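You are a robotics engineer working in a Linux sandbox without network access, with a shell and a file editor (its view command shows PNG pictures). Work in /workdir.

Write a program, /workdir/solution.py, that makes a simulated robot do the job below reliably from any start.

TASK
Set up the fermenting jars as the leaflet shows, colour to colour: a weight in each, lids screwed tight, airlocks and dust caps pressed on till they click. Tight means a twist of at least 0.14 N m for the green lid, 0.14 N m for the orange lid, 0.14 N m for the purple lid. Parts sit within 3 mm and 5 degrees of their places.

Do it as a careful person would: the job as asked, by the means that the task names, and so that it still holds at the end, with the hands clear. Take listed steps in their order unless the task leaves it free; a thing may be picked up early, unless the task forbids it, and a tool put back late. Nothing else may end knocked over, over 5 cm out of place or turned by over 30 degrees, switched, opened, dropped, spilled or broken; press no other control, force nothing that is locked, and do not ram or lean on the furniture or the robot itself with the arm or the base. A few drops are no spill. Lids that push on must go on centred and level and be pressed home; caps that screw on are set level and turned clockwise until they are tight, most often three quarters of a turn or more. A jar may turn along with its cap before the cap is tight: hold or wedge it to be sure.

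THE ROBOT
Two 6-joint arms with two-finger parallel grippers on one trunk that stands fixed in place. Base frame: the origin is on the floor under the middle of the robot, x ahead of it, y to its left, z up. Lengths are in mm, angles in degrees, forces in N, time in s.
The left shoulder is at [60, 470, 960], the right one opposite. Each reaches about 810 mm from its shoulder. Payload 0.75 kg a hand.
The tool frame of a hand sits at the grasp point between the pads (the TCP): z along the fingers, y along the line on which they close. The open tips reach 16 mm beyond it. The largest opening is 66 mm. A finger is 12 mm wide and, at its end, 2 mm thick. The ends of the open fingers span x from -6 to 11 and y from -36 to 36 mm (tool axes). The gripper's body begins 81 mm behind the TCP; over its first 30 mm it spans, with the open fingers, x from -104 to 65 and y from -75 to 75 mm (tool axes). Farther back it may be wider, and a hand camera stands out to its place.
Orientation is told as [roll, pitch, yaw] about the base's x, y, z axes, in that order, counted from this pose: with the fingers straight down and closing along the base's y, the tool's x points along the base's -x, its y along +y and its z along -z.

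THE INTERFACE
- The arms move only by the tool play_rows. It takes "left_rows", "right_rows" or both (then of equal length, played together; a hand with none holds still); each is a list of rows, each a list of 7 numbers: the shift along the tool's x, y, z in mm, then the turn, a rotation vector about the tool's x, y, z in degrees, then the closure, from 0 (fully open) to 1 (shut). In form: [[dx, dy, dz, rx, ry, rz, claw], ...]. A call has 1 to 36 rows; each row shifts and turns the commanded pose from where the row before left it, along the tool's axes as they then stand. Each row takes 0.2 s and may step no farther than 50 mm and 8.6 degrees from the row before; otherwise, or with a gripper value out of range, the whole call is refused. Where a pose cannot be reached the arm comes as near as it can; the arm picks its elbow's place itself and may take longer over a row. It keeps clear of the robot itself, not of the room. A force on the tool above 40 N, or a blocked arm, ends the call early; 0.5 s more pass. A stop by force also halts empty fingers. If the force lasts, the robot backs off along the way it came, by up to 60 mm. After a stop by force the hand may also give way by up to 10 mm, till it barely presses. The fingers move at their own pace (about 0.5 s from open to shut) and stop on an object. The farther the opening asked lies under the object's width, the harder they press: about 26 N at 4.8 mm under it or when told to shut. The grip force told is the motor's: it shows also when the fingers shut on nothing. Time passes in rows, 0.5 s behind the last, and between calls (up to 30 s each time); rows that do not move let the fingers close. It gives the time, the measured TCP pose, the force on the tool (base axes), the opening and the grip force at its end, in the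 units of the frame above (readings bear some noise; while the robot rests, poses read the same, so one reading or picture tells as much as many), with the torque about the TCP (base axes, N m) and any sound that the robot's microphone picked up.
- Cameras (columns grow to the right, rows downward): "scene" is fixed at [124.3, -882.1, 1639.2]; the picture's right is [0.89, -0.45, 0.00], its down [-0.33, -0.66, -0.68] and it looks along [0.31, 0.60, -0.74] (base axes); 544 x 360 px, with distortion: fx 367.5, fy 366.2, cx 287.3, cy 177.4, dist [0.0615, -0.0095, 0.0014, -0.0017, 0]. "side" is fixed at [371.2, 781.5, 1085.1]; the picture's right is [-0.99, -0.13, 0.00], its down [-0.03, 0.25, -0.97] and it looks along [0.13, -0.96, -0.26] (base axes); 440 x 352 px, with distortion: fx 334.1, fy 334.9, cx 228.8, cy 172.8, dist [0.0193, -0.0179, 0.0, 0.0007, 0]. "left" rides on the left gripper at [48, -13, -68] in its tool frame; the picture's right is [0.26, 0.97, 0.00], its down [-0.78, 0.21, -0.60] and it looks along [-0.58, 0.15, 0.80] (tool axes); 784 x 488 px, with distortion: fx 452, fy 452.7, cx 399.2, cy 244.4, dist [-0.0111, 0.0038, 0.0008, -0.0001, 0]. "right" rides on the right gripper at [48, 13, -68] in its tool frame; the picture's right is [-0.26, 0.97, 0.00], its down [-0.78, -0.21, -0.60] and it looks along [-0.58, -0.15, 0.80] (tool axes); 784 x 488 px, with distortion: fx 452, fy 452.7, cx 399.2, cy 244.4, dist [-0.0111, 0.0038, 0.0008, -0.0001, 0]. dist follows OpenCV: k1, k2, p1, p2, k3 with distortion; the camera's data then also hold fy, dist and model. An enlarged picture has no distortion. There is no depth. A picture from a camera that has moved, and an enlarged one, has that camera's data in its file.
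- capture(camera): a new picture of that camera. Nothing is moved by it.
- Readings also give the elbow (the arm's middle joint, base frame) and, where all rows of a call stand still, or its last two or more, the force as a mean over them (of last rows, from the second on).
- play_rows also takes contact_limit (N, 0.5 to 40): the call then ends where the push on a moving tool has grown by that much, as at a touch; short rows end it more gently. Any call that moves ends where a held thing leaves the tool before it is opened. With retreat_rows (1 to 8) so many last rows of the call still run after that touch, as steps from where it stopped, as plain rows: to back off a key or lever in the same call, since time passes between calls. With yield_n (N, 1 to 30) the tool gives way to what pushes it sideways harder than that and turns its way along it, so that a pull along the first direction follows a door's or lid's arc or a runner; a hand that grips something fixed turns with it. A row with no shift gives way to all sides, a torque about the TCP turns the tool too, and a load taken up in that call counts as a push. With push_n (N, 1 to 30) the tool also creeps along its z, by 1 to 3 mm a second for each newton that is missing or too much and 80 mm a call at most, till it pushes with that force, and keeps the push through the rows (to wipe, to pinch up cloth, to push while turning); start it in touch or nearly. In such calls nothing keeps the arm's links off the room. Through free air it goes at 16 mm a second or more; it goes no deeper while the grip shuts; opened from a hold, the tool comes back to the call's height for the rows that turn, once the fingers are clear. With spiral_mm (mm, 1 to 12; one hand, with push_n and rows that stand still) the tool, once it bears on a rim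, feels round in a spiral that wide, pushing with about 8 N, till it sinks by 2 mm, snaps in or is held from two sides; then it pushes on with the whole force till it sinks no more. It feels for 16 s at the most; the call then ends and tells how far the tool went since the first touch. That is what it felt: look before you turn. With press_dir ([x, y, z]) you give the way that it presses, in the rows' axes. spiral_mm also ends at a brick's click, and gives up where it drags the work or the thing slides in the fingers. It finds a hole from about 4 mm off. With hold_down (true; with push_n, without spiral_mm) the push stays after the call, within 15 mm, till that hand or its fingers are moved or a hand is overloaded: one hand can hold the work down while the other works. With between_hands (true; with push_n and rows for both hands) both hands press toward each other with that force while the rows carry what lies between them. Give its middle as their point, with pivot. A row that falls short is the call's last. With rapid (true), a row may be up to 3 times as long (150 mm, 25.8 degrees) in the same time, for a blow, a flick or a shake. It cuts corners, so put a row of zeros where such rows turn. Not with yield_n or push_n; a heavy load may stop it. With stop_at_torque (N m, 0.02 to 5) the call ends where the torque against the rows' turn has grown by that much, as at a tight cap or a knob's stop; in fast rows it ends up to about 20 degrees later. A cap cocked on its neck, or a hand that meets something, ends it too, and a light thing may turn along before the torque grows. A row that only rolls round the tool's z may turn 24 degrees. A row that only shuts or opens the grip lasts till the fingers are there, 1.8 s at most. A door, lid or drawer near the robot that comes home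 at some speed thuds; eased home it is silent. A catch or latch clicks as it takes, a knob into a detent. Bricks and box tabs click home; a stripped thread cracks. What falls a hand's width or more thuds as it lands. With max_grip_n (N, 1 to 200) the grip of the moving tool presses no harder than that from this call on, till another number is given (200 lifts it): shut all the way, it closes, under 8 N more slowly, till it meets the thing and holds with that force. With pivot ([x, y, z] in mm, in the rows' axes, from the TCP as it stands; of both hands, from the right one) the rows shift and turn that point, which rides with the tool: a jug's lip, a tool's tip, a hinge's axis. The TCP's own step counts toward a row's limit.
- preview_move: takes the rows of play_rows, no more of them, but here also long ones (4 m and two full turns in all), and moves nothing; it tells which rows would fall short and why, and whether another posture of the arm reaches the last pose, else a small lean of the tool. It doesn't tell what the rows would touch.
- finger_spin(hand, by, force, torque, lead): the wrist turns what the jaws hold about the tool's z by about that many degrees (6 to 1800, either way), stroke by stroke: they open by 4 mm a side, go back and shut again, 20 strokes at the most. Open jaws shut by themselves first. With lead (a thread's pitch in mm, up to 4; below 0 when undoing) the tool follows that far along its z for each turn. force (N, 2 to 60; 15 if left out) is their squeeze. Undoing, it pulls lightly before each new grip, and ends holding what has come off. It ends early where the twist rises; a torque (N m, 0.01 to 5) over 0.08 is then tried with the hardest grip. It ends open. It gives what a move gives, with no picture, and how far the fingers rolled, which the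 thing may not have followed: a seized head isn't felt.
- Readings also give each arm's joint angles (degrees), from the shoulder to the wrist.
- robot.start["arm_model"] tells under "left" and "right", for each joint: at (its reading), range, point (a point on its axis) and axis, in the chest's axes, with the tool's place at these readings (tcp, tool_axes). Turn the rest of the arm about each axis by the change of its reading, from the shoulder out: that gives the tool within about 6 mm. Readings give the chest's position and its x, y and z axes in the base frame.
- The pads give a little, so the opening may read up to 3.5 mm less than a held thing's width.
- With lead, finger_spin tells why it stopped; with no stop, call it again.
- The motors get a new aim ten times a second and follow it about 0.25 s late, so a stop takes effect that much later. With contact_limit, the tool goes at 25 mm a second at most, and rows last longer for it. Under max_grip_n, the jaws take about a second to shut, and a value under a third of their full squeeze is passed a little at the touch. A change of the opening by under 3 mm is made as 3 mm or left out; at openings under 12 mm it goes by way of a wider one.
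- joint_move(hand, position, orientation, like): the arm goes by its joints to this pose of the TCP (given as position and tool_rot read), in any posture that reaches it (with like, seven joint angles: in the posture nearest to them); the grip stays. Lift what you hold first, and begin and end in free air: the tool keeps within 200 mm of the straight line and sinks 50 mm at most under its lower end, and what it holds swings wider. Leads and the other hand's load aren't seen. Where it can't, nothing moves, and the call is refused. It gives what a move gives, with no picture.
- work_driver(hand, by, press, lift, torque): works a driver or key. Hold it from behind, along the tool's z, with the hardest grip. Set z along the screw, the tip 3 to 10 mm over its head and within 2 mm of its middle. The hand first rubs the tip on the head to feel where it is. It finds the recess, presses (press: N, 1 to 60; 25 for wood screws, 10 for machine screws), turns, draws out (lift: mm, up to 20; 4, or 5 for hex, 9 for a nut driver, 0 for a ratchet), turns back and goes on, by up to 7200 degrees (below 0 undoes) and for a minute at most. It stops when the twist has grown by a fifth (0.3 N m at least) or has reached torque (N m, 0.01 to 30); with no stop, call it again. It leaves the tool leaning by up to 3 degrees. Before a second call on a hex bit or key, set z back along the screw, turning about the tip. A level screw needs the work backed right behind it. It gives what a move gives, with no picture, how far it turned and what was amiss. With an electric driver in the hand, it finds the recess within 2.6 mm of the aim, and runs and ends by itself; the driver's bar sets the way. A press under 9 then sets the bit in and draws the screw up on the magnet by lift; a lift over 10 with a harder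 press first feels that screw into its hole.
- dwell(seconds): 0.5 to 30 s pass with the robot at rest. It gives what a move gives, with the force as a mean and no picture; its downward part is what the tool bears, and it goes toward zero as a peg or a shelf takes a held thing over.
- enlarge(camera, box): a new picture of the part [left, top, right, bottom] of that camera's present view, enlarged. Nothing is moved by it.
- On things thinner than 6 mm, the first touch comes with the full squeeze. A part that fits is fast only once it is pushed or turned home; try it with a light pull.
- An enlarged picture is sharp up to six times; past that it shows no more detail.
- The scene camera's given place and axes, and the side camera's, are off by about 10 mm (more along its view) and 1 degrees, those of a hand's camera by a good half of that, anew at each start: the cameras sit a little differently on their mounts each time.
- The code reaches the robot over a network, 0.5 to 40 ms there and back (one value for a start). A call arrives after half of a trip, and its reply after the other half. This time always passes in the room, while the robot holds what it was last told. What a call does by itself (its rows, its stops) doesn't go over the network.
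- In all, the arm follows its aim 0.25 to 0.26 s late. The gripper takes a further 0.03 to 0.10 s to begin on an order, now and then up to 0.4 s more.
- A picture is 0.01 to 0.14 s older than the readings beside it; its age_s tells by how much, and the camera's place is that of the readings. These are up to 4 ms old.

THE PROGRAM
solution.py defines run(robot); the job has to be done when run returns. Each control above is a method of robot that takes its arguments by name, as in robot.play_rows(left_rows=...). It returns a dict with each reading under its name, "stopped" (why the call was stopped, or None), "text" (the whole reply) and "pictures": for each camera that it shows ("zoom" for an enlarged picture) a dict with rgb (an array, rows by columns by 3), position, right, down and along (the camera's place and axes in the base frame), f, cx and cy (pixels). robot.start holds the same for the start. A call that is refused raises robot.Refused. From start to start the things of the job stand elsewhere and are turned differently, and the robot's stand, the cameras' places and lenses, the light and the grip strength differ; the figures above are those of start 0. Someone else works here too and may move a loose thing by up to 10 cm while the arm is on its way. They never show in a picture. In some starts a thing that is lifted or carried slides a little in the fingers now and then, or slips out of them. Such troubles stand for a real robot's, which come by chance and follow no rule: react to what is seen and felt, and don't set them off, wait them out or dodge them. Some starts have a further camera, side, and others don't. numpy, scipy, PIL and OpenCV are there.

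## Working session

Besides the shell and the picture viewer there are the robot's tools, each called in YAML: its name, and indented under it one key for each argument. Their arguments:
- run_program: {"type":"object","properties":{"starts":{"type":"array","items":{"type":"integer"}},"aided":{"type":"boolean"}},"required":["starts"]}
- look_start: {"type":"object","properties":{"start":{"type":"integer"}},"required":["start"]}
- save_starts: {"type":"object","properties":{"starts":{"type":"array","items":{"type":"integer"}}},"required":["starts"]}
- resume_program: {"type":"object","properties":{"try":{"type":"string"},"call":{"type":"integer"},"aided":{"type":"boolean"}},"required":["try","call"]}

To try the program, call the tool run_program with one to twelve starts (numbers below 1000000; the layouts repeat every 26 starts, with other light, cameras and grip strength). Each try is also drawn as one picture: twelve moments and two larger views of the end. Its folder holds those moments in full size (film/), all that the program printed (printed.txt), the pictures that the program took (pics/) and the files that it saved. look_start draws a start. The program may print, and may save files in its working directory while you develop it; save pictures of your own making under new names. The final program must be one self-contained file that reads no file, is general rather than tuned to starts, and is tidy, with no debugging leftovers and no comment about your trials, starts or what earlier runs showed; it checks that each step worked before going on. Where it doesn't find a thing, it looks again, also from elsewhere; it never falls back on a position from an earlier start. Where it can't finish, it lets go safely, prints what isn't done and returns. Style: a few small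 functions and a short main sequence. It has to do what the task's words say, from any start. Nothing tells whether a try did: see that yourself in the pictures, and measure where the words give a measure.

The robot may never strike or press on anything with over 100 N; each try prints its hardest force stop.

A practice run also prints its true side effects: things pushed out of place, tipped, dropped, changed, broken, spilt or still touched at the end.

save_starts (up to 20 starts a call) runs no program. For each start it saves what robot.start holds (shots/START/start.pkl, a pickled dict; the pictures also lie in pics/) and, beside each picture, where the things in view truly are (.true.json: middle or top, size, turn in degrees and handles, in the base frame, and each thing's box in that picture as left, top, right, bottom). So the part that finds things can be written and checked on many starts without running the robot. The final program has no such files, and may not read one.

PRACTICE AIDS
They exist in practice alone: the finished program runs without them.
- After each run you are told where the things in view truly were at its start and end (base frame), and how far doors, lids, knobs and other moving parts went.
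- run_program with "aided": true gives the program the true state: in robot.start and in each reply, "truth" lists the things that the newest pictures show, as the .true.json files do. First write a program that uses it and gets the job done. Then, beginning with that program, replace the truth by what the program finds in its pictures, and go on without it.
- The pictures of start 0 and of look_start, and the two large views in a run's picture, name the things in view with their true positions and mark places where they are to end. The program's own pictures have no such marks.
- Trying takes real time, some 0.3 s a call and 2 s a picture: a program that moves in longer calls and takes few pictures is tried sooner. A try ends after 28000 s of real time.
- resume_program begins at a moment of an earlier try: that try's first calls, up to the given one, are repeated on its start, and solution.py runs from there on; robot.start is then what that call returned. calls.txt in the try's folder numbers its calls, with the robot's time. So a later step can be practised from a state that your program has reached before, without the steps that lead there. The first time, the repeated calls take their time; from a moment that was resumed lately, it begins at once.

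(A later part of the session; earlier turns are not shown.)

```bash
cd /workdir && cat src/f_steps.py src/g_main.py
```

```text
# ---------------------------------------------------------------- planning

WORK_PLACE = upright([368, -80, TABLE], -90)   # of the holder: both arms reach all its wells there
PAD = np.array([0, 0, 10.0])                   # the middle of the pads in the tool frame
CARRY_HEIGHT = 58                              # of the holder: it clears the small parts even if it slides
ANY_TILT = (0, 15, 30, 40)
AMPLE = 11                                     # spare room beyond which more is no better
HOLDER_HOLDS = [((0, -39.3, 0), 180, 16), ((47.5, 0, 0), 90, 33), ((-47.5, 0, 0), 90, 33)]   # place, azimuth, width


@dataclass
class Way:
    """How a thing gets somewhere: the arm, its poses for taking it and for setting it, and a score."""
    arm: Arm
    take: np.ndarray
    put: np.ndarray
    score: float = 0.0


def hand_on(kind, foot, azimuth, tilt):
    """The tool pose for holding a thing; an airlock that is barely in reach is held higher up, nearer the fingertips."""
    axes, (higher, nearer) = attitude(azimuth, tilt), (kind is AIRLOCK) * np.clip([tilt - 40, (tilt - 61) / 3], 0, [22, 3])
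    return frame(foot + UP * (kind.grip_z + higher) - axes @ (PAD + UP * nearer), axes)


def standoff(kind, pose):
    """The pose from which the hand goes straight along its fingers to hold a thing."""
    return backed(pose, min((kind.height - kind.grip_z + 22) / -pose[2, 2], 66))


def spare_room(arm, kind, pose, blocks):
    """What a hand that goes to this pose and lifts from there has to spare, to the blocks and in its joints."""
    q, before = arm.joints(pose), standoff(kind, pose)
    if q is None or arm.joints(raised(pose, 45), reach=600) is None or arm.joints(before, reach=596) is None:
        return -np.inf
    joint_room = min((70 - q[1]) * 8, q[2] - 27, (140 - abs(q[3])) / 3, q[4] - 11)
    return min(clearance([pose, (pose + before) / 2, before], kind.opening, blocks) - 5, joint_room, AMPLE)


def best_hold(arm, kind, foot, tilt, blocks):
    """The score and the pose of the roomiest hold on a thing that stands at foot."""
    best = (-np.inf, None)
    for turn in sorted(range(-60, 61, 10) if tilt > 15 else range(-160, 161, 20), key=abs):
        if AMPLE - abs(turn) / 30 > best[0]:
            pose = hand_on(kind, foot, arm.bearing(foot) + turn, tilt)
            room = spare_room(arm, kind, pose, blocks)
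            if room > 0 and room - abs(turn) / 30 > best[0]:
                best = (room - abs(turn) / 30, pose)
    return best


def plan(bench, part, goal, tilts, onto=None):
    """The best way to bring the part's foot to the goal, or None."""
    if part.fallen:
        return None
    ends = (part.at, bench.blocks(part, part.on)), (goal, bench.blocks(part, onto))
    for arm in bench.arms_for(part.kind):
        best = Way(arm, None, None, -np.inf)
        for rank, tilt in enumerate(tilts):
            if AMPLE - rank > best.score:
                (first, take), (second, put) = (best_hold(arm, part.kind, foot, tilt, blocks) for foot, blocks in ends)
                best = max(best, Way(arm, take, put, min(first, second) - rank), key=lambda way: way.score)
        if best.take is not None:
            return best
    return None


def plan_fitting(bench, part):
    return plan(bench, part, part.seat, part.kind.tilts, part.target)


def usable(bench, part, foot):
    """Whether a part at foot leaves the work place free and can be taken in its turn, with the jars standing there."""
    kind = part.kind
    holder = Block(WORK_PLACE, HOLDER_HALF, 0, TABLE + HOLDER.height)
    jars = Block(WORK_PLACE, (WELL_PITCH, 0), JAR.radius, max(kind.home_z + kind.height, JAR.home_z + JAR.height))
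    blocks = bench.fixtures + [holder, jars] + [footprint(other) for other in bench.parts if other.kind.home_z > kind.home_z]
    return holder.distance(foot) > kind.radius + 12 and any(
        best_hold(arm, kind, foot, tilt, blocks)[0] > 3 and best_hold(arm, kind, part.seat_at(WORK_PLACE), tilt, [])[0] > 3
        for arm in bench.arms_for(kind) for tilt in kind.tilts)


def free_spots(bench, part, radius):
    """The spots on the table with so much room around them, the nearest to the part first."""
    spots = np.array([(x, y, TABLE) for x, y in product(range(320, 621, 20), range(-510, 331, 20))])
    spots = spots[np.min([block.distance(spots) for block in bench.blocks(part)], 0) > radius + 25]
    return sorted(spots, key=lambda spot: norm(spot - part.at))


def plan_parking(bench, part):
    """A way to the nearest free spot from which the part can be fitted, or None."""
    ways = (plan(bench, part, spot, ANY_TILT) for spot in free_spots(bench, part, part.kind.radius) if usable(bench, part, spot))
    return next(filter(None, islice(ways, 20)), None)


def middle_hold(arm, place, tilt, blocks):
    """The roomiest hold around the middle of a jar at this place, with the hand so tilted from its axis; or None."""
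    holds = [place @ hand_on(replace(JAR, grip_z=60), np.zeros(3), azimuth, tilt) for azimuth in range(0, 360, 6)]
    rooms = [(spare_room(arm, JAR, hold, blocks) * (1 - abs(hold[2, 1])), hold) for hold in holds if hold[2, 2] < -0.3]
    rooms.sort(key=lambda room: -room[0])
    return next((hold for room, hold in rooms if room > 0 and arm.ascent(arm.joints(hold), TABLE + 220)), None)


def plan_righting(bench, jar):
    """A way to stand a fallen jar up or, failing that, to lay it down with its mouth toward the arm."""
    blocks = bench.blocks(jar) + [replace(TABLE_TOP, top=TABLE - 4)]
    takes = [(arm, sign * tilt, middle_hold(arm, jar.pose, sign * tilt, blocks))
             for tilt, sign, arm in product((45, 55, 35, 65, 80, 95, 110, 125, 140), (1, -1), bench.arms)]
    takes = [(arm, tilt, take) for arm, tilt, take in takes if take is not None]
    goals = [(upright(spot), arm, tilt, take)
             for spot in free_spots(bench, jar, JAR.radius)[:120:4] for arm, tilt, take in takes if abs(tilt) < 70]
    goals += [(lying(spot, arm.bearing(spot) + turn), arm, tilt, take)
              for spot in free_spots(bench, jar, JAR.height / 2)[::4] for arm, tilt, take in takes for turn in (180, 140, 220)]
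    ways = (Way(arm, take, middle_hold(arm, goal, tilt, blocks)) for goal, arm, tilt, take in goals)
    return next((way for way in ways if way.put is not None), None)


def plan_carrying(bench, holder, goal):
    """A way to carry the holder by the wood around its middle well."""
    for (point, azimuth, width), arm, tilt in product(HOLDER_HOLDS, bench.arms_for(HOLDER), HOLDER.tilts):
        hold = hand_on(HOLDER, np.array(point), azimuth, tilt)
        ends = [place @ hold for place in (holder.pose, goal)]
        HOLDER.width, HOLDER.opening = width, width + 18
        if all(spare_room(arm, HOLDER, pose, bench.blocks(holder)) > 3 and arm.joints(raised(pose, CARRY_HEIGHT)) is not None
               for pose in ends):
            return Way(arm, *ends)
    return None


# ---------------------------------------------------------------- handling

IN_HAND = np.array([3, 0.5, 3, 0.5, 1, 1e-3])
SEATED = np.array([5, 5, 3, 1, 1, 1e-3])
TIGHT = 0.27   # N m as read: the twist asked for, the wrist's friction and a margin


def check_grip(arm):
    if abs(arm.gap - arm.held.kind.width) > 4.5:
        raise Trouble(f"the {arm.held} has slipped in the fingers")


def reachable(arm, poses):
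    """The first of the poses that the arm can take."""
    for pose in poses:
        if arm.joints(pose) is not None:
            return pose
    raise Trouble(f"the {arm.side} arm doesn't reach")


def clear_of(arm, kind, pose):
    """The standoff, or as much of it as the arm reaches."""
    return reachable(arm, np.linspace(standoff(kind, pose), pose, 9)[:5])


def grasp(bench, arm, thing, pose, roll=None):
    """Goes to a thing along the fingers and closes them on it."""
    before = clear_of(arm, thing.kind, pose)
    if roll is not None or norm(difference(arm.pose, before)) > 8 or abs(arm.gap - thing.kind.opening) > 3:
        arm.opening = thing.kind.opening
        bench.go(arm, arm.joints(before, roll))
    arm.settle(before, pose[:3, 1:2].T, within=1.5)
    arm.move(pose, step=8)
    arm.settle(pose, np.eye(3), within=2.5)
    if norm((arm.pose - pose)[:3, 3]) > 6:
        raise Trouble(f"the fingers are held up on their way to the {thing}")
    arm.grip(0)
    if abs(arm.gap - thing.kind.width) > 4.5:
        arm.grip(thing.kind.opening)
        raise Trouble(f"the fingers don't hold the {thing} as they should")
    arm.held, arm.took, thing.origin = thing, pose, replace(thing)
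    if thing.kind is HOLDER and bench.holder_place is None:
        bench.holder_place = thing.pose
    across = arm.pose[:3, 1]
    centred = upright(thing.at + across * (across @ (arm.pose[:3, 3] - thing.at)), np.degrees(np.arctan2(-across[0], across[1])))
    thing.put(thing.pose if thing.kind is HOLDER or thing.fallen else centred, arm)


def take(bench, thing, planner, *arguments):
    """Looks where the thing is now, takes it in the way that the planner gives, and lifts it."""
    for _ in range(4):
        way, before = planner(bench, thing, *arguments), thing.pose
        if way is None:
            raise Trouble(f"there is no way to take the {thing}")
        way.arm.opening = thing.kind.opening
        bench.locate(way.arm, thing, standoff(thing.kind, way.take))
        if norm(difference(thing.pose, before)) < 5:
            pose = thing.pose @ inv(before) @ way.take
            grasp(bench, way.arm, thing, pose)
            way.arm.load = thing.kind.weight
            way.arm.move(reachable(way.arm, [raised(pose, by) for by in (40, 30)]), step=8)
            check_grip(way.arm)
            return way
    raise Trouble(f"the {thing} isn't seen at one place")


def holding(arm, pose, foot, headroom):
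    """The tool pose, turned about as the given one, at which the held thing stands at foot, as upright as can be."""
    lean = np.degrees(np.cross((pose @ arm.held.local)[:3, 2], UP))
    turns = [rot(lean * part) @ pose[:3, :3] for part in (1, 0.7, 0.4, 0)]
    return raised(reachable(arm, [frame(foot + UP * headroom - axes @ arm.held.local[:3, 3], axes) for axes in turns]), -headroom)


def measure_held(arm):
    """Corrects from a picture how the thing lies in the fingers, where it may have slid down."""
    thing = arm.held
    slides = np.arange(0, thing.kind.height - thing.kind.grip_z + 8, 4)
    match = View(arm).best_fit(thing, np.outer(slides, -UP), IN_HAND)
    if match.quality > GOOD:
        thing.put(match.pose, arm)
    check_grip(arm)


def lower(bench, arm, pose, foot, travel):
    """Lowers the held thing into its seat at foot, trying round about if it catches; gives the tool pose for the seat."""
    thing = arm.held
    bench.go(arm, arm.joints(reachable(arm, [raised(pose, travel + by) for by in (18, 14, 10)])))
    for n in range(15):
        if n % 5 == 0:
            measure_held(arm)
            pose = holding(arm, pose, foot, travel + 12)
        aim = shifted(pose, rot(UP * 137.5 * n)[0] * min(n, 1.3 + n / 7))
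        arm.move(raised(aim, travel + 4), step=8)
        arm.settle(raised(aim, travel + 4))
        arm.move(raised(aim, max(travel - 9, 0)), step=4)
        if thing.at[2] - foot[2] < max(travel - 5, 4):
            pose, arm.load = frame([*arm.pose[:2, 3], pose[2, 3]], pose[:3, :3]), 0
            arm.move(pose, step=5, force=-UP)
            check_grip(arm)
            return pose
        arm.move(raised(aim, travel + 6), step=8)
    raise Trouble(f"the {thing} doesn't go in")


def press(arm, pose):
    """Presses the held part, harder and harder, till it clicks."""
    for force in (6, 11, 16, 22, 27, 32):
        if "snap" not in arm.heard:
            arm.move(raised(pose, max(0, arm.pose[2, 3] - pose[2, 3] - 2)), force=-force * UP)
    if "snap" not in arm.heard:
        raise Trouble(f"the {arm.held} didn't click")


def let_be(arm, on):
    """Notes that the held thing has come to rest on another or on the table."""
    thing, arm.held, arm.load = arm.held, None, 0
    if thing.fallen:
        thing.put(lying(apply(thing.pose, UP * JAR.height / 2), yaw_of(thing.pose @ inv(ON_ITS_SIDE))), None)
    else:
        thing.put(upright([*thing.at[:2], thing.kind.home_z if on else thing.kind.rest_z], yaw_of(thing.pose)), on)


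def release(arm, on):
    """Takes the push off, lets the held thing go where it stands and draws the hand back."""
    thing, arm.load = arm.held, 0
    arm.follow([arm.q], rest=1)
    let_be(arm, on)
    arm.grip(thing.kind.opening)
    arm.move(clear_of(arm, thing.kind, arm.pose), step=12)


def stroke(bench, arm, lid, height):
    """Turns the lid, which is so far from home, by most of a turn or till it is tight; tells whether it is.

    Pressing down keeps the jar from turning along.
    """
    def joints(rise, roll):
        return np.r_[arm.joints(reachable(arm, [hand_on(LID, np.r_[lid.seat[:2], LID.home_z + rise], 0, 0)]))[:5], roll]

    q, hard = joints(height, -165), 0
    grasp(bench, arm, lid, arm.tool(q), q)
    while q[5] < 160 and hard < 2:
        q = joints(max(apply(arm.pose, PAD)[2] - LID.grip_z - LID.home_z - 0.3, -1), q[5] + 30)
        arm.follow([q], force=-(18 if height < 4 else 12) * UP)
        hard += arm.twist > TIGHT
    release(arm, lid.target)
    return hard >= 2


def screw(bench, lid):
    if not any(stroke(bench, bench.arms[1], lid, height) for height in (7, 3, 1, 1)):
        raise Trouble(f"the {lid} doesn't get tight")


def shove(arm, poses):
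    """Pushes through the poses, making up for the arm's give with more force."""
    force = np.zeros(3)
    for pose in poses:
        arm.move(pose, force=force)
        levers = arm.jacobian(arm.q)[:2]
        give = levers / np.degrees(STIFFNESS) @ levers.T * 1000   # mm per N
        force[:2] += 0.5 * np.linalg.solve(give, (pose - arm.pose)[:2, 3])
        force *= 20 / max(norm(force), 20)
    arm.follow([arm.q])


def push(bench, way, turn):
    """Pushes the holder along one of its axes with the tips of the open fingers, turning it evenly as it goes.

    It goes as far as an arm reaches, and tells whether that was any way at all.
    """
    holder, ahead, options = bench.holder, way / norm(way), []
    places = [holder.pose @ upright(rot(UP * turn * part / 2) @ way * part, turn * part)
              for part in np.linspace(0, 1, int(norm(way) / 12) + 2)]
    for arm, tilt in product(bench.arms_for(HOLDER), (45, 50, 40, 55, 36)):
        axes = attitude(np.degrees(np.arctan2(ahead[1], ahead[0])), tilt)
        hand = frame(UP * 29 - ahead * (np.abs(ahead[:2]) @ HOLDER_HALF + 13), axes)
        before = holder.pose @ shifted(hand, -8 * ahead)
        free = lambda pose: arm.joints(pose, reach=597) is not None and clearance([pose], WIDEST, bench.fixtures) > 0
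        options.append((arm, list(takewhile(free, [raised(before, 30), before, *(place @ hand for place in places)]))))
    arm, poses = max(options, key=lambda option: len(option[1]))
    if len(poses) < 4:
        return False
    arm.opening = WIDEST
    bench.go(arm, arm.joints(poses[0]))
    arm.move(poses[1], step=8)
    shove(arm, poses[2:])
    holder.put(places[len(poses) - 3], None)
    arm.move(backed(arm.pose, 25), step=12)
    return True


# ---------------------------------------------------------------- the steps of the job

def park(bench, part):
    way = take(bench, part, plan_parking)
    lower(bench, way.arm, way.put, np.r_[apply(way.put, PAD)[:2], TABLE], 0)
    release(way.arm, None)


def stand_up(bench, jar):
    way = take(bench, jar, plan_righting)
    bench.go(way.arm, way.arm.joints(raised(way.put, 25)))
    way.arm.move(way.put, step=5)
    release(way.arm, None)
    bench.locate(way.arm, jar, way.arm.pose)


def clear_work_place(bench):
    """Parks the parts that are in the way, till a fresh look finds none."""
    in_the_way = lambda part: norm(part.at - WORK_PLACE[:3, 3]) < 320 and not usable(bench, part, part.at)
    for _ in range(3):
        for part in filter(in_the_way, bench.parts):
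            park(bench, part)
        bench.review(WORK_PLACE[:3, 3])
        if not any(map(in_the_way, bench.parts)):
            return
    raise Trouble("the work place doesn't get clear")


def carry_holder(bench, goal):
    holder = bench.holder
    arm = take(bench, holder, plan_carrying, goal).arm
    start, end = (raised(place, CARRY_HEIGHT) for place in (holder.origin.pose, goal))
    detours = [nudged(start, difference(end, start) * part - [0, aside, 0, 0, 0, 0])
               for aside in range(0, 121, 20) for part in (0.5, 0.3, 0.15)]
    routes = [[place @ inv(holder.local) for place in (start, via, end)] for via in detours]
    swept = lambda route: [nudged(a, difference(b, a) * part) for a, b in zip(route, route[1:]) for part in np.linspace(0, 1, 9)]
    room = lambda route: min(clearance(swept(route), arm.gap, bench.blocks(holder), holder), 15)
    for pose in max(routes, key=room):
        arm.move(pose, step=12)
        check_grip(arm)
    pose = goal @ inv(holder.local)
    arm.move(pose, step=6)
    arm.settle(raised(pose, arm.pose[2, 3] - pose[2, 3]), within=3)   # having slid, it comes down early
    release(arm, None)
    bench.locate(arm, holder, arm.pose)
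    if holder.perched or norm(holder.at - goal[:3, 3]) > 12:
        raise Trouble("the holder doesn't stand where it was set down")


def bring_holder(bench):
    clear_work_place(bench)
    carry_holder(bench, WORK_PLACE)


def set_in_place(bench, part):
    """Takes the part, lowers it into its seat and presses it home if it is one that clicks."""
    if plan_fitting(bench, part) is None:
        park(bench, part)
    way = plan_fitting(bench, part)
    if way is None:
        raise Trouble(f"there is no way to fit the {part}")
    way.arm.opening = WIDEST
    bench.locate(way.arm, part.target, standoff(part.kind, way.put))
    way = take(bench, part, plan_fitting)
    way.arm.heard = ""
    pose = lower(bench, way.arm, way.put, part.seat, part.kind.travel)
    try:
        if part.kind in (AIRLOCK, CAP):
            press(way.arm, pose)
    finally:
        release(way.arm, part.target)


def centre(bench, weight):
    """Draws a weight that lies to one side to the middle of its jar."""
    for _ in range(3):
        way = norm((weight.at - weight.seat)[:2]) > 1.8 and plan_fitting(bench, weight)
        if way:
            grasp(bench, way.arm, weight, way.take)
            way.arm.move(way.put)
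            release(way.arm, weight.target)
            bench.locate(way.arm, weight, way.arm.pose, SEATED)


def fit_one(bench, kind):
    """Fits the next part of this kind that can be got at, and checks that it is seated."""
    left = [part for part in bench.parts if part.kind is kind and not part.done]
    part = next((part for part in left if part.seated or plan_fitting(bench, part)), left[0])
    if not (part.seated and kind is LID):
        set_in_place(bench, part)
    if kind is LID:
        screw(bench, part)
    if kind in (JAR, WEIGHT, LID):
        bench.locate(bench.busy, part, bench.busy.pose, sigma=SEATED)
        if part.at[2] > max(part.seat[2], kind.home_z) + 3.5 or norm((part.at - part.seat)[:2]) > 6:
            raise Trouble(f"the {part} isn't seated")
    if kind is WEIGHT:
        centre(bench, part)
    part.done = True


def slide_back(bench):
    """Pushes the holder back to its place: first lengthwise, then ahead in stages."""
    for _ in range(8):
        bench.locate(bench.busy or bench.arms[1], bench.holder)
        rest = inv(bench.holder.pose) @ bench.holder_place
        ahead, turn = rest[1, 3], yaw_of(rest)
        aside = rest[0, 3] + ahead * np.tan(np.radians(turn / 2))
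        stage = ahead / max(1, np.ceil(ahead / 100))
        if abs(aside) > 18 and push(bench, np.array([aside, 0, 0]), 0):
            continue
        if ahead < 12 or not push(bench, np.array([0, stage, 0]), np.clip(turn * stage / ahead, -stage / 6, stage / 6)):
            break
    if norm(bench.holder.at - bench.holder_place[:3, 3]) > 40:
        raise Trouble("the holder is not back in its place")


def put_back(bench, arm):
    """Puts the held thing where it was taken, or else straight down."""
    origin = arm.held.origin
    try:
        if origin.fallen or origin.kind is HOLDER:
            bench.go(arm, arm.joints(raised(arm.took, 25)))
            arm.move(arm.took, step=5)
        else:
            lower(bench, arm, arm.took, origin.at, 15)
    except Trouble:
        arm.load, height = 0, np.inf
        while arm.gap > 4 and arm.pose[2, 3] < height - 3:
            height = arm.pose[2, 3]
            arm.move(raised(arm.pose, -7), step=4)
    release(arm, origin.on)


def free_hand(bench):
    """Gets the working arm clear and in step again, with empty fingers."""
    arm = bench.busy or bench.arms[0]
    thing = arm.held
    if thing and arm.gap < 4:
        let_be(arm, None)
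        arm.opening = WIDEST
    elif thing and thing.kind is LID and thing.origin.seated:
        release(arm, thing.target)
    with suppress(Trouble):
        arm.rise(60)
    arm.jump(arm.q)
    if arm.held:
        put_back(bench, arm)


def recover(bench):
    """Frees the hand, looks at what is around it and rights a holder or a jar that has fallen."""
    point, holder = (bench.busy or bench.arms[0]).pose[:3, 3], bench.holder
    free_hand(bench)
    if holder.origin and not holder.bears:
        bench.locate(bench.arms[1], holder, spots=FROM_AFAR)
        if holder.perched:
            carry_holder(bench, bench.holder_place)
    bench.review(point)
    for jar, _ in product(bench.parts, range(3)):
        if jar.fallen:
            stand_up(bench, jar)


def attempt(bench, step, *arguments):
    """Does a step, starting it afresh a few times if it goes wrong."""
    for tries in range(6):
        try:
            if tries:
                recover(bench)
            return step(bench, *arguments)
        except Trouble as trouble:
            print(f"{step.__name__}: {trouble}")
    raise Trouble(f"{step.__name__} keeps going wrong")


def run(robot):
    bench = Bench(robot)
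    try:
        attempt(bench, Bench.survey)
        attempt(bench, bring_holder)
        for part in bench.parts:
            attempt(bench, fit_one, part.kind)
        attempt(bench, slide_back)
    except Trouble:
        print("Not done:", ", ".join([str(part) for part in bench.parts if not part.done] + ["holder back in its place"]))
        with suppress(Trouble):
            free_hand(bench)
    with suppress(Trouble):
        attempt(bench, Bench.withdraw)
```

```bash
cd /workdir && cat src/d_vision.py
```

```text
# ---------------------------------------------------------------- seeing

WORK_AREA = np.array([(250, -640), (900, 420)])
GOOD = 0.7   # share of an outline that has to be found
ROUGHLY_THERE = np.array([30, 30, 25, 5, 5, 1e-3])
STANDING = np.array([12, 12, 0.7, 0.3, 0.3, 3])
ASKEW = np.array([12, 12, 10, 8, 4, 3])
AROUND = [(0, 0, 0), (4, 0, 0), (-4, 0, 0), (0, 4, 0), (0, -4, 0)]


@dataclass
class Match:
    """An outline fitted to a picture: the pose, and the edge pixels found for its points."""
    pose: np.ndarray
    quality: float
    points: np.ndarray = None
    pixels: np.ndarray = None
    normals: np.ndarray = None
    weights: np.ndarray = None


class Camera:
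    """What a hand's camera would see at some joint angles."""

    def __init__(self, arm, q, gap):
        self.arm, self.q, self.gap, self.lens = arm, q, gap, arm.optics
        self.free = np.ones(self.lens["rgb"].shape[:2], np.uint8)
        for side, n in product((-1, 1), range(len(FINGER) - 1)):
            corners = (FINGER[n:n + 2].reshape(-1, 3) + (0, gap / 2, 0)) * (1, side, 1)
            hull = cv2.convexHull(np.int32(self.pixels(inv(arm.lens()), corners).clip(-3000, 3000)))
            cv2.fillPoly(self.free, [hull], 0)
            cv2.polylines(self.free, [hull], True, 0, 11)
        self.pose = arm.tool(q) @ arm.lens()

    def pixels(self, pose, points):
        """Where points appear that are given in a frame with this pose in the camera's."""
        lens, points = self.lens, apply(pose, points)
        x, y = (points[..., n] / np.maximum(points[..., 2], 1) for n in (0, 1))
        k1, k2, p1, p2 = lens["dist"][:4]
        r2 = np.minimum(x * x + y * y, 3)
        radial = 1 + k1 * r2 + k2 * r2 * r2
        x, y = x * radial + 2 * p1 * x * y + p2 * (r2 + 2 * x * x), y * radial + p1 * (r2 + 2 * y * y) + 2 * p2 * x * y
        return np.stack([x * lens["f"] + lens["cx"], y * lens["fy"] + lens["cy"]], -1)

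    def shows(self, pixels):
        return (sample(self.free, pixels) > 0) & (pixels > 3).all(-1) & (pixels < np.array(self.free.shape[::-1]) - 4).all(-1)

    def project(self, pose, outline):
        """The pixels of an outline's points and its outward normals in the picture."""
        pose, points = inv(self.pose) @ pose, outline[:, :3]
        pixels = self.pixels(pose, points)
        along, out = (self.pixels(pose, points + 1e-3 * outline[:, n:n + 3]) - pixels for n in (3, 6))
        normals = along[:, ::-1] * (-1, 1) / (norm(along)[:, None] + 1e-12)
        return pixels, normals * np.sign((normals * out).sum(1))[:, None]

    def visible(self, thing, pose, others):
        """The part of the thing's outline that nothing hides, and what share of the sure edges that is."""
        eye = self.pose[:3, 3]
        outline = thing.kind.outline(apply(inv(pose), eye), thing)
        points = apply(pose, outline[:, :3])
        seen = self.shows(self.pixels(inv(self.pose), points))
        for other in others:
            if other not in (thing, thing.on) and other.kind is not HOLDER and not (thing.kind is HOLDER and other.seated):
                foot = other.at if other.on is not self.arm else apply(self.arm.tool(self.q), other.local[:3, 3])
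                seen &= ~hidden(points, eye, foot[:2], other.kind.radius + 1.5, foot[2], foot[2] + other.kind.height + 1)
        sure = outline[:, 12] != FAINT
        return outline[seen], (seen & sure).sum() / max(sure.sum(), 1)


def sample(image, pixels):
    column, row = np.moveaxis(np.rint(pixels).astype(int), -1, 0)
    return image.reshape(-1, *image.shape[2:]).take(np.ravel_multi_index((row, column), image.shape[:2], mode="clip"), 0)


def paint_masks(rgb):
    """For each of the parts' colours, the pixels that may have it."""
    hue, saturation, value = np.moveaxis(cv2.cvtColor(rgb, cv2.COLOR_RGB2HSV), -1, 0)
    masks = {colour: (hue > low) & (hue < high) & (saturation > 0.2) & (value > 25) for colour, (low, high) in HUES.items()}
    around = cv2.resize(cv2.medianBlur(np.uint8(value[::4, ::4]), 41), value.shape[::-1])
    masks["white"] = (saturation < 0.25) & (value > np.minimum(1.12 * around, 240))
    return masks


class View(Camera):
    """A picture from a hand's camera."""

    def __init__(self, arm, rgb=None):
        super().__init__(arm, arm.q, arm.gap)
        if rgb is None:
            rgb = arm.robot.capture(camera=arm.side)["pictures"][arm.side]["rgb"]
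        self.rgb = cv2.GaussianBlur(np.float32(rgb), (0, 0), 0.8)
        self.paint = paint_masks(self.rgb)
        self.slopes = np.stack(np.gradient(cv2.GaussianBlur(self.rgb, (0, 0), 3)[::2, ::2], axis=(1, 0)), -1) / 2

    def find_edges(self, pose, outline, reach):
        """For each point, the strongest fitting edge within reach pixels across the outline."""
        pixels, normals = self.project(pose, outline)
        offsets = np.arange(-reach - 1.5, reach + 1.6, 0.5)
        probes = np.float32(pixels[:, None] + offsets[:, None] * normals[:, None])
        colours = cv2.remap(self.rgb, probes, None, cv2.INTER_LINEAR, borderMode=cv2.BORDER_REPLICATE)
        signal = (colours * outline[:, None, 9:12]).sum(2)
        drop, offsets = (signal[:, :-4] - signal[:, 4:]) / 2, offsets[2:-2]
        best = (drop * (1 - 0.4 * np.abs(offsets) / reach))[:, 1:-1].argmax(1) + 1
        before, peak, after = (drop[np.arange(len(best)), best + n] for n in (-1, 0, 1))
        offset = offsets[best] + 0.5 * np.clip((before - after) / (2 * (before - 2 * peak + after) - 1e-9), -1, 1)
        return pixels + offset[:, None] * normals, normals, np.clip(peak / 2 - 0.7, 0, 1)

    def misfit(self, pose_in_camera, match):
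        return ((self.pixels(pose_in_camera, match.points) - match.pixels) * match.normals).sum(1)

    def fit(self, thing, guess, sigma, others=(), reaches=(9, 5, 3, 2)):
        """Fits the thing's outline, moving it from the guess by about sigma along and about its own axes."""
        pivot, to_camera, step = frame(UP * thing.kind.grip_z), inv(self.pose), np.zeros(6)
        moved = lambda step: guess @ nudged(pivot, step) @ inv(pivot)
        sigma = sigma[[2, 1, 0, 5, 4, 3]] if thing.fallen else sigma
        zoom = max(1.0, 200 / norm(apply(to_camera @ guess, UP * thing.kind.paint_z)))
        for reach in np.round(zoom * np.array(reaches)):
            outline, _ = self.visible(thing, moved(step), others)
            if (outline[:, 12] != FAINT).sum() < 8:
                return Match(guess, 0.0)
            match = Match(None, 0.0, outline[:, :3], *self.find_edges(moved(step), outline, reach))
            step = solve(lambda x: self.misfit(to_camera @ moved(x), match), match.weights / 4 / zoom ** 2, step, sigma, reach / 3)
        match.pose, role = moved(step), outline[:, 12]
        found = (np.abs(self.misfit(to_camera @ match.pose, match)) < 1.1 * zoom) & (match.weights > 0.1)
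        if thing.colour in self.paint:
            found &= (role != PAINTED) | sample(self.paint[thing.colour], match.pixels - 3 * zoom * match.normals)
        match.quality = found[role != FAINT].mean()
        return match

    def best_fit(self, thing, shifts, sigma, others=()):
        """The first sure fit from the thing's supposed place moved by each of the shifts, or else the best one."""
        matches = []
        for shift in shifts:
            matches.append(self.fit(thing, shifted(thing.pose, shift), sigma, others))
            if matches[-1].quality > 0.9:
                break
        return max(matches, key=lambda match: match.quality + 0.1 * (match is matches[0]))

    def seeds(self, thing):
        """Places on the table from which the thing would show its colour somewhere in the picture."""
        rows, columns = np.nonzero(cv2.erode(np.uint8(self.paint[thing.colour]) * self.free, np.ones((3, 3))))
        rays = np.column_stack([(columns - self.lens["cx"]) / self.lens["f"], (rows - self.lens["cy"]) / self.lens["fy"],
                                np.ones(len(rows))]) @ self.pose[:3, :3].T
        ranges = (thing.kind.rest_z + thing.kind.paint_z - self.pose[2, 3]) / np.minimum(rays[:, 2], -1e-3)
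        spots = self.pose[:2, 3] + ranges[:, None] * rays[:, :2]
        spots = spots[(ranges * norm(rays) < 480) & (spots > WORK_AREA[0]).all(1) & (spots < WORK_AREA[1]).all(1)]
        cells, counts = np.unique(spots // 40 @ (1, 1j), return_counts=True)
        return [(cell.real * 40 + 20, cell.imag * 40 + 20, thing.kind.rest_z) for cell in cells[counts > 30]]

    def best_near(self, thing, seed):
        """The score and pose at which the thing's outline best lies on the picture's edges, around a seed."""
        outline = thing.kind.outline(apply(inv(seed), self.pose[:3, 3]), thing)
        outline = outline[outline[:, 12] != FAINT][::2]
        shifts = np.mgrid[-32:33:4, -32:33:4, :1].reshape(3, -1).T
        pixels = self.pixels(inv(self.pose), apply(seed, outline[:, :3]) + shifts[:, None])
        mixes = outline[:, 9:12, None] * self.project(seed, outline)[1][:, None]
        scores = np.clip(-np.einsum("spcd,pcd->sp", sample(self.slopes, pixels / 2), mixes) / 3, -0.5, 1) * self.shows(pixels)
        scores = scores.sum(1) / max(len(outline), 1) * (1.5 if thing.kind is HOLDER else 1)
        return scores.max(), shifted(seed, shifts[scores.argmax()])

    def detect(self, thing, sigma, others=()):
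        """The poses, apart from the other things, at which a thing like this is in the picture, the surest first."""
        blocks = [footprint(other) for other in others if other.on is None and not thing.perched]
        apart = lambda point, by: all(block.distance(np.array(point)) > by for block in blocks)
        seeds = [seed for seed in self.seeds(thing) if apart(seed, -10)]
        guesses = [upright(seed) for seed in seeds]
        if thing.perched:
            guesses, sigma = perches(thing), ASKEW
        elif thing.kind is HOLDER:
            seeds = seeds[::3] + ([] if thing.local is None else [thing.at])
            guesses = [upright(seed, yaw) for seed, yaw in product(seeds, range(-135, -44, 3))]
        elif thing.fallen:
            guesses = [lying(seed, heading) for seed, heading in product(seeds, range(0, 360, 10))]
        tried, matches = [], []
        for score, pose in sorted((self.best_near(thing, guess) for guess in guesses), key=lambda peak: -peak[0]):
            new = all(norm(pose[:3, 3] - other) > 12 for other in tried)
            if score > 0.35 and len(tried) < 5 and new and apart(pose[:3, 3], thing.kind.radius - 10):
                tried.append(pose[:3, 3])
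                match = self.fit(thing, pose, sigma, reaches=(12, 8, 5, 3, 2))
                level = abs(match.pose[2, 3] - pose[2, 3]) < sigma[2] + 2
                sure = match.quality > (0.88 if thing.kind is HOLDER else GOOD)
                if sure and level and self.visible(thing, match.pose, ())[1] > enough(thing):
                    matches.append(match)
        return sorted(matches, key=lambda match: -match.quality)


def enough(thing):
    """The share of a thing's outline that has to be in view to go by it."""
    return 0.3 if thing.kind is HOLDER else 0.55


def fit_mount(arm, views):
    """Finds where the camera truly sits on the hand from the open fingers' outline in its pictures."""
    view, outline = View(arm, np.mean([view.rgb for view in views], axis=0)), fingers_outline(views[0].gap)
    shifts = np.mgrid[-18:19:1.5, -13.5:14:1.5, -24:25:1.5].reshape(3, -1).T
    slopes = np.stack(np.gradient(cv2.GaussianBlur(view.rgb.mean(2), (0, 0), 5), axis=(1, 0)), -1)
    slopes = sample(slopes, view.pixels(inv(arm.mount), outline[:, :3] - shifts[:, None]))
    scores = np.tanh((slopes * view.project(arm.pose, outline)[1]).sum(2) / 3).sum(1)
    fits = []
    for shift in shifts[np.argsort(-scores)[:12]]:
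        step = np.r_[shift, 0, 0, 0]
        for reach in (14, 7, 3, 2):
            match = Match(None, 0.0, outline[:, :3], *view.find_edges(view.pose @ inv(nudged(arm.mount, step)), outline, reach))
            misfit = lambda x: view.misfit(inv(nudged(arm.mount, x)), match)
            step = solve(misfit, match.weights, step, [7, 7, 8, 0.6, 0.6, 0.6], reach / 3)
        fits.append((match.weights @ np.exp(-misfit(step) ** 2), step))
    arm.mount = nudged(arm.mount, max(fits, key=lambda fit: fit[0])[1])
    for view in views:
        Camera.__init__(view, arm, view.q, view.gap)


ARM_ERRORS = np.r_[1.5, 1, 1, 3, 3, 3, 5, 5, 5, 0.5, 0.5, 0.5, 0.4, 0.3, 0.3, 0.4, 0.4, 0.4]


def adjust(arms, sightings, scales):
    """Fits the arms' errors and the things' places to all sightings (view, thing, match) at once."""
    things = list(dict.fromkeys(thing for _, thing, _ in sightings))
    views = list(dict.fromkeys(view for view, _, _ in sightings))
    weights = np.concatenate([match.weights / 3 for _, _, match in sightings])
    sigma = np.r_[ARM_ERRORS, ARM_ERRORS, np.ravel([(50, 50, 5 if thing.kind is HOLDER else 1e-3) for thing in things])]

    def unpack(x):
        steps = x[36:].reshape(-1, 3)
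        return (dict(zip(arms, x[:36].reshape(2, 18))),
                {thing: nudged(thing.pose, np.r_[step[:2], 0, 0, 0, step[2]]) for thing, step in zip(things, steps)})

    def misfit(x):
        errors, poses = unpack(x)
        to_camera = {view: inv(view.arm.tool(view.q, errors[view.arm]) @ view.arm.lens(errors[view.arm])) for view in views}
        return np.concatenate([view.misfit(to_camera[view] @ poses[thing], match) for view, thing, match in sightings])

    x = np.r_[arms[0].errors, arms[1].errors, np.zeros(3 * len(things))]
    for scale in scales:
        x = solve(misfit, weights, x, sigma, scale)
    errors, poses = unpack(x)
    for arm in arms:
        arm.errors = errors[arm]
    for thing in things:
        thing.put(poses[thing], None)
    for view in views:
        view.pose = view.arm.tool(view.q) @ view.arm.lens()


def sightings_of(things, views, others):
    """All good fits of the things, at their known places, in the views."""
    in_view = [(view, thing) for view, thing in product(views, things)
               if norm(view.pose[:3, 3] - thing.at) < 480 and view.visible(thing, thing.pose, others)[1] > enough(thing)]
    fits = [(view, thing, view.fit(thing, thing.pose, STANDING, others)) for view, thing in in_view]
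    return [fit for fit in fits if fit[2].quality > GOOD], len(fits)


def find(thing, views, others):
    """Puts the thing where the views agree best that it stands; tells whether there is such a place."""
    best, tried, others = 0.0, [], [other for other in others if other is not thing]
    ways = [thing]
    if thing.kind is JAR and thing.local is not None:   # it may have fallen over
        ways = [replace(thing, local=pose) for pose in (upright(thing.at), lying(thing.at, 0))]
    elif thing.kind is HOLDER and thing.local is not None and not thing.bears:
        ways = [replace(thing, local=upright([*thing.at[:2], z], yaw_of(thing.pose))) for z in (TABLE, TABLE + 10)]
    for view in views:
        for match in [match for way in ways for match in view.detect(way, STANDING, others)]:
            trial = replace(thing, on=None, local=match.pose)
            if all(norm(trial.at - spot) > 10 for spot in tried):
                tried.append(trial.at)
                good, count = sightings_of([trial], views, others)
                support = sum(fit[2].quality for fit in good) - 0.4 * count
                if support > best:
                    best = support
                    thing.put(match.pose, None)
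        if best > 1:
            break
    return best > 0


def calibrate(arms, things, views):
    """Finds the things and the arms' errors: roughly from the plainest things, then finely from all."""
    for arm in arms:
        fit_mount(arm, [view for view in views if view.arm is arm])
    sightings = []
    for thing in things:
        if thing.kind in (LID, CAP) or (thing.kind is JAR and thing.colour != "orange"):
            seen = [(view, thing, match) for view in views for match in view.detect(thing, ROUGHLY_THERE)[:1]]
            if seen:
                spots = np.array([match.pose[:2, 3] for _, _, match in seen])
                support = (norm(spots - spots[:, None]) < 70) @ [(match.quality - GOOD) ** 2 for _, _, match in seen]
                thing.put(frame([*spots[support.argmax()], TABLE]), None)
                sightings += [fit for fit, spot in zip(seen, spots) if norm(spot - thing.at[:2]) < 70]
    adjust(arms, sightings, (100, 40, 20, 10, 5, 3))
    for thing in things:
        known = [other for other in things if other.local is not None]
        if thing.local is None or not sightings_of([thing], views, known)[0]:
            thing.local = None
            find(thing, views, known)
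    known = [thing for thing in things if thing.local is not None]
    adjust(arms, sightings_of(known, views, known)[0], (8, 4, 2, 1.5))
```

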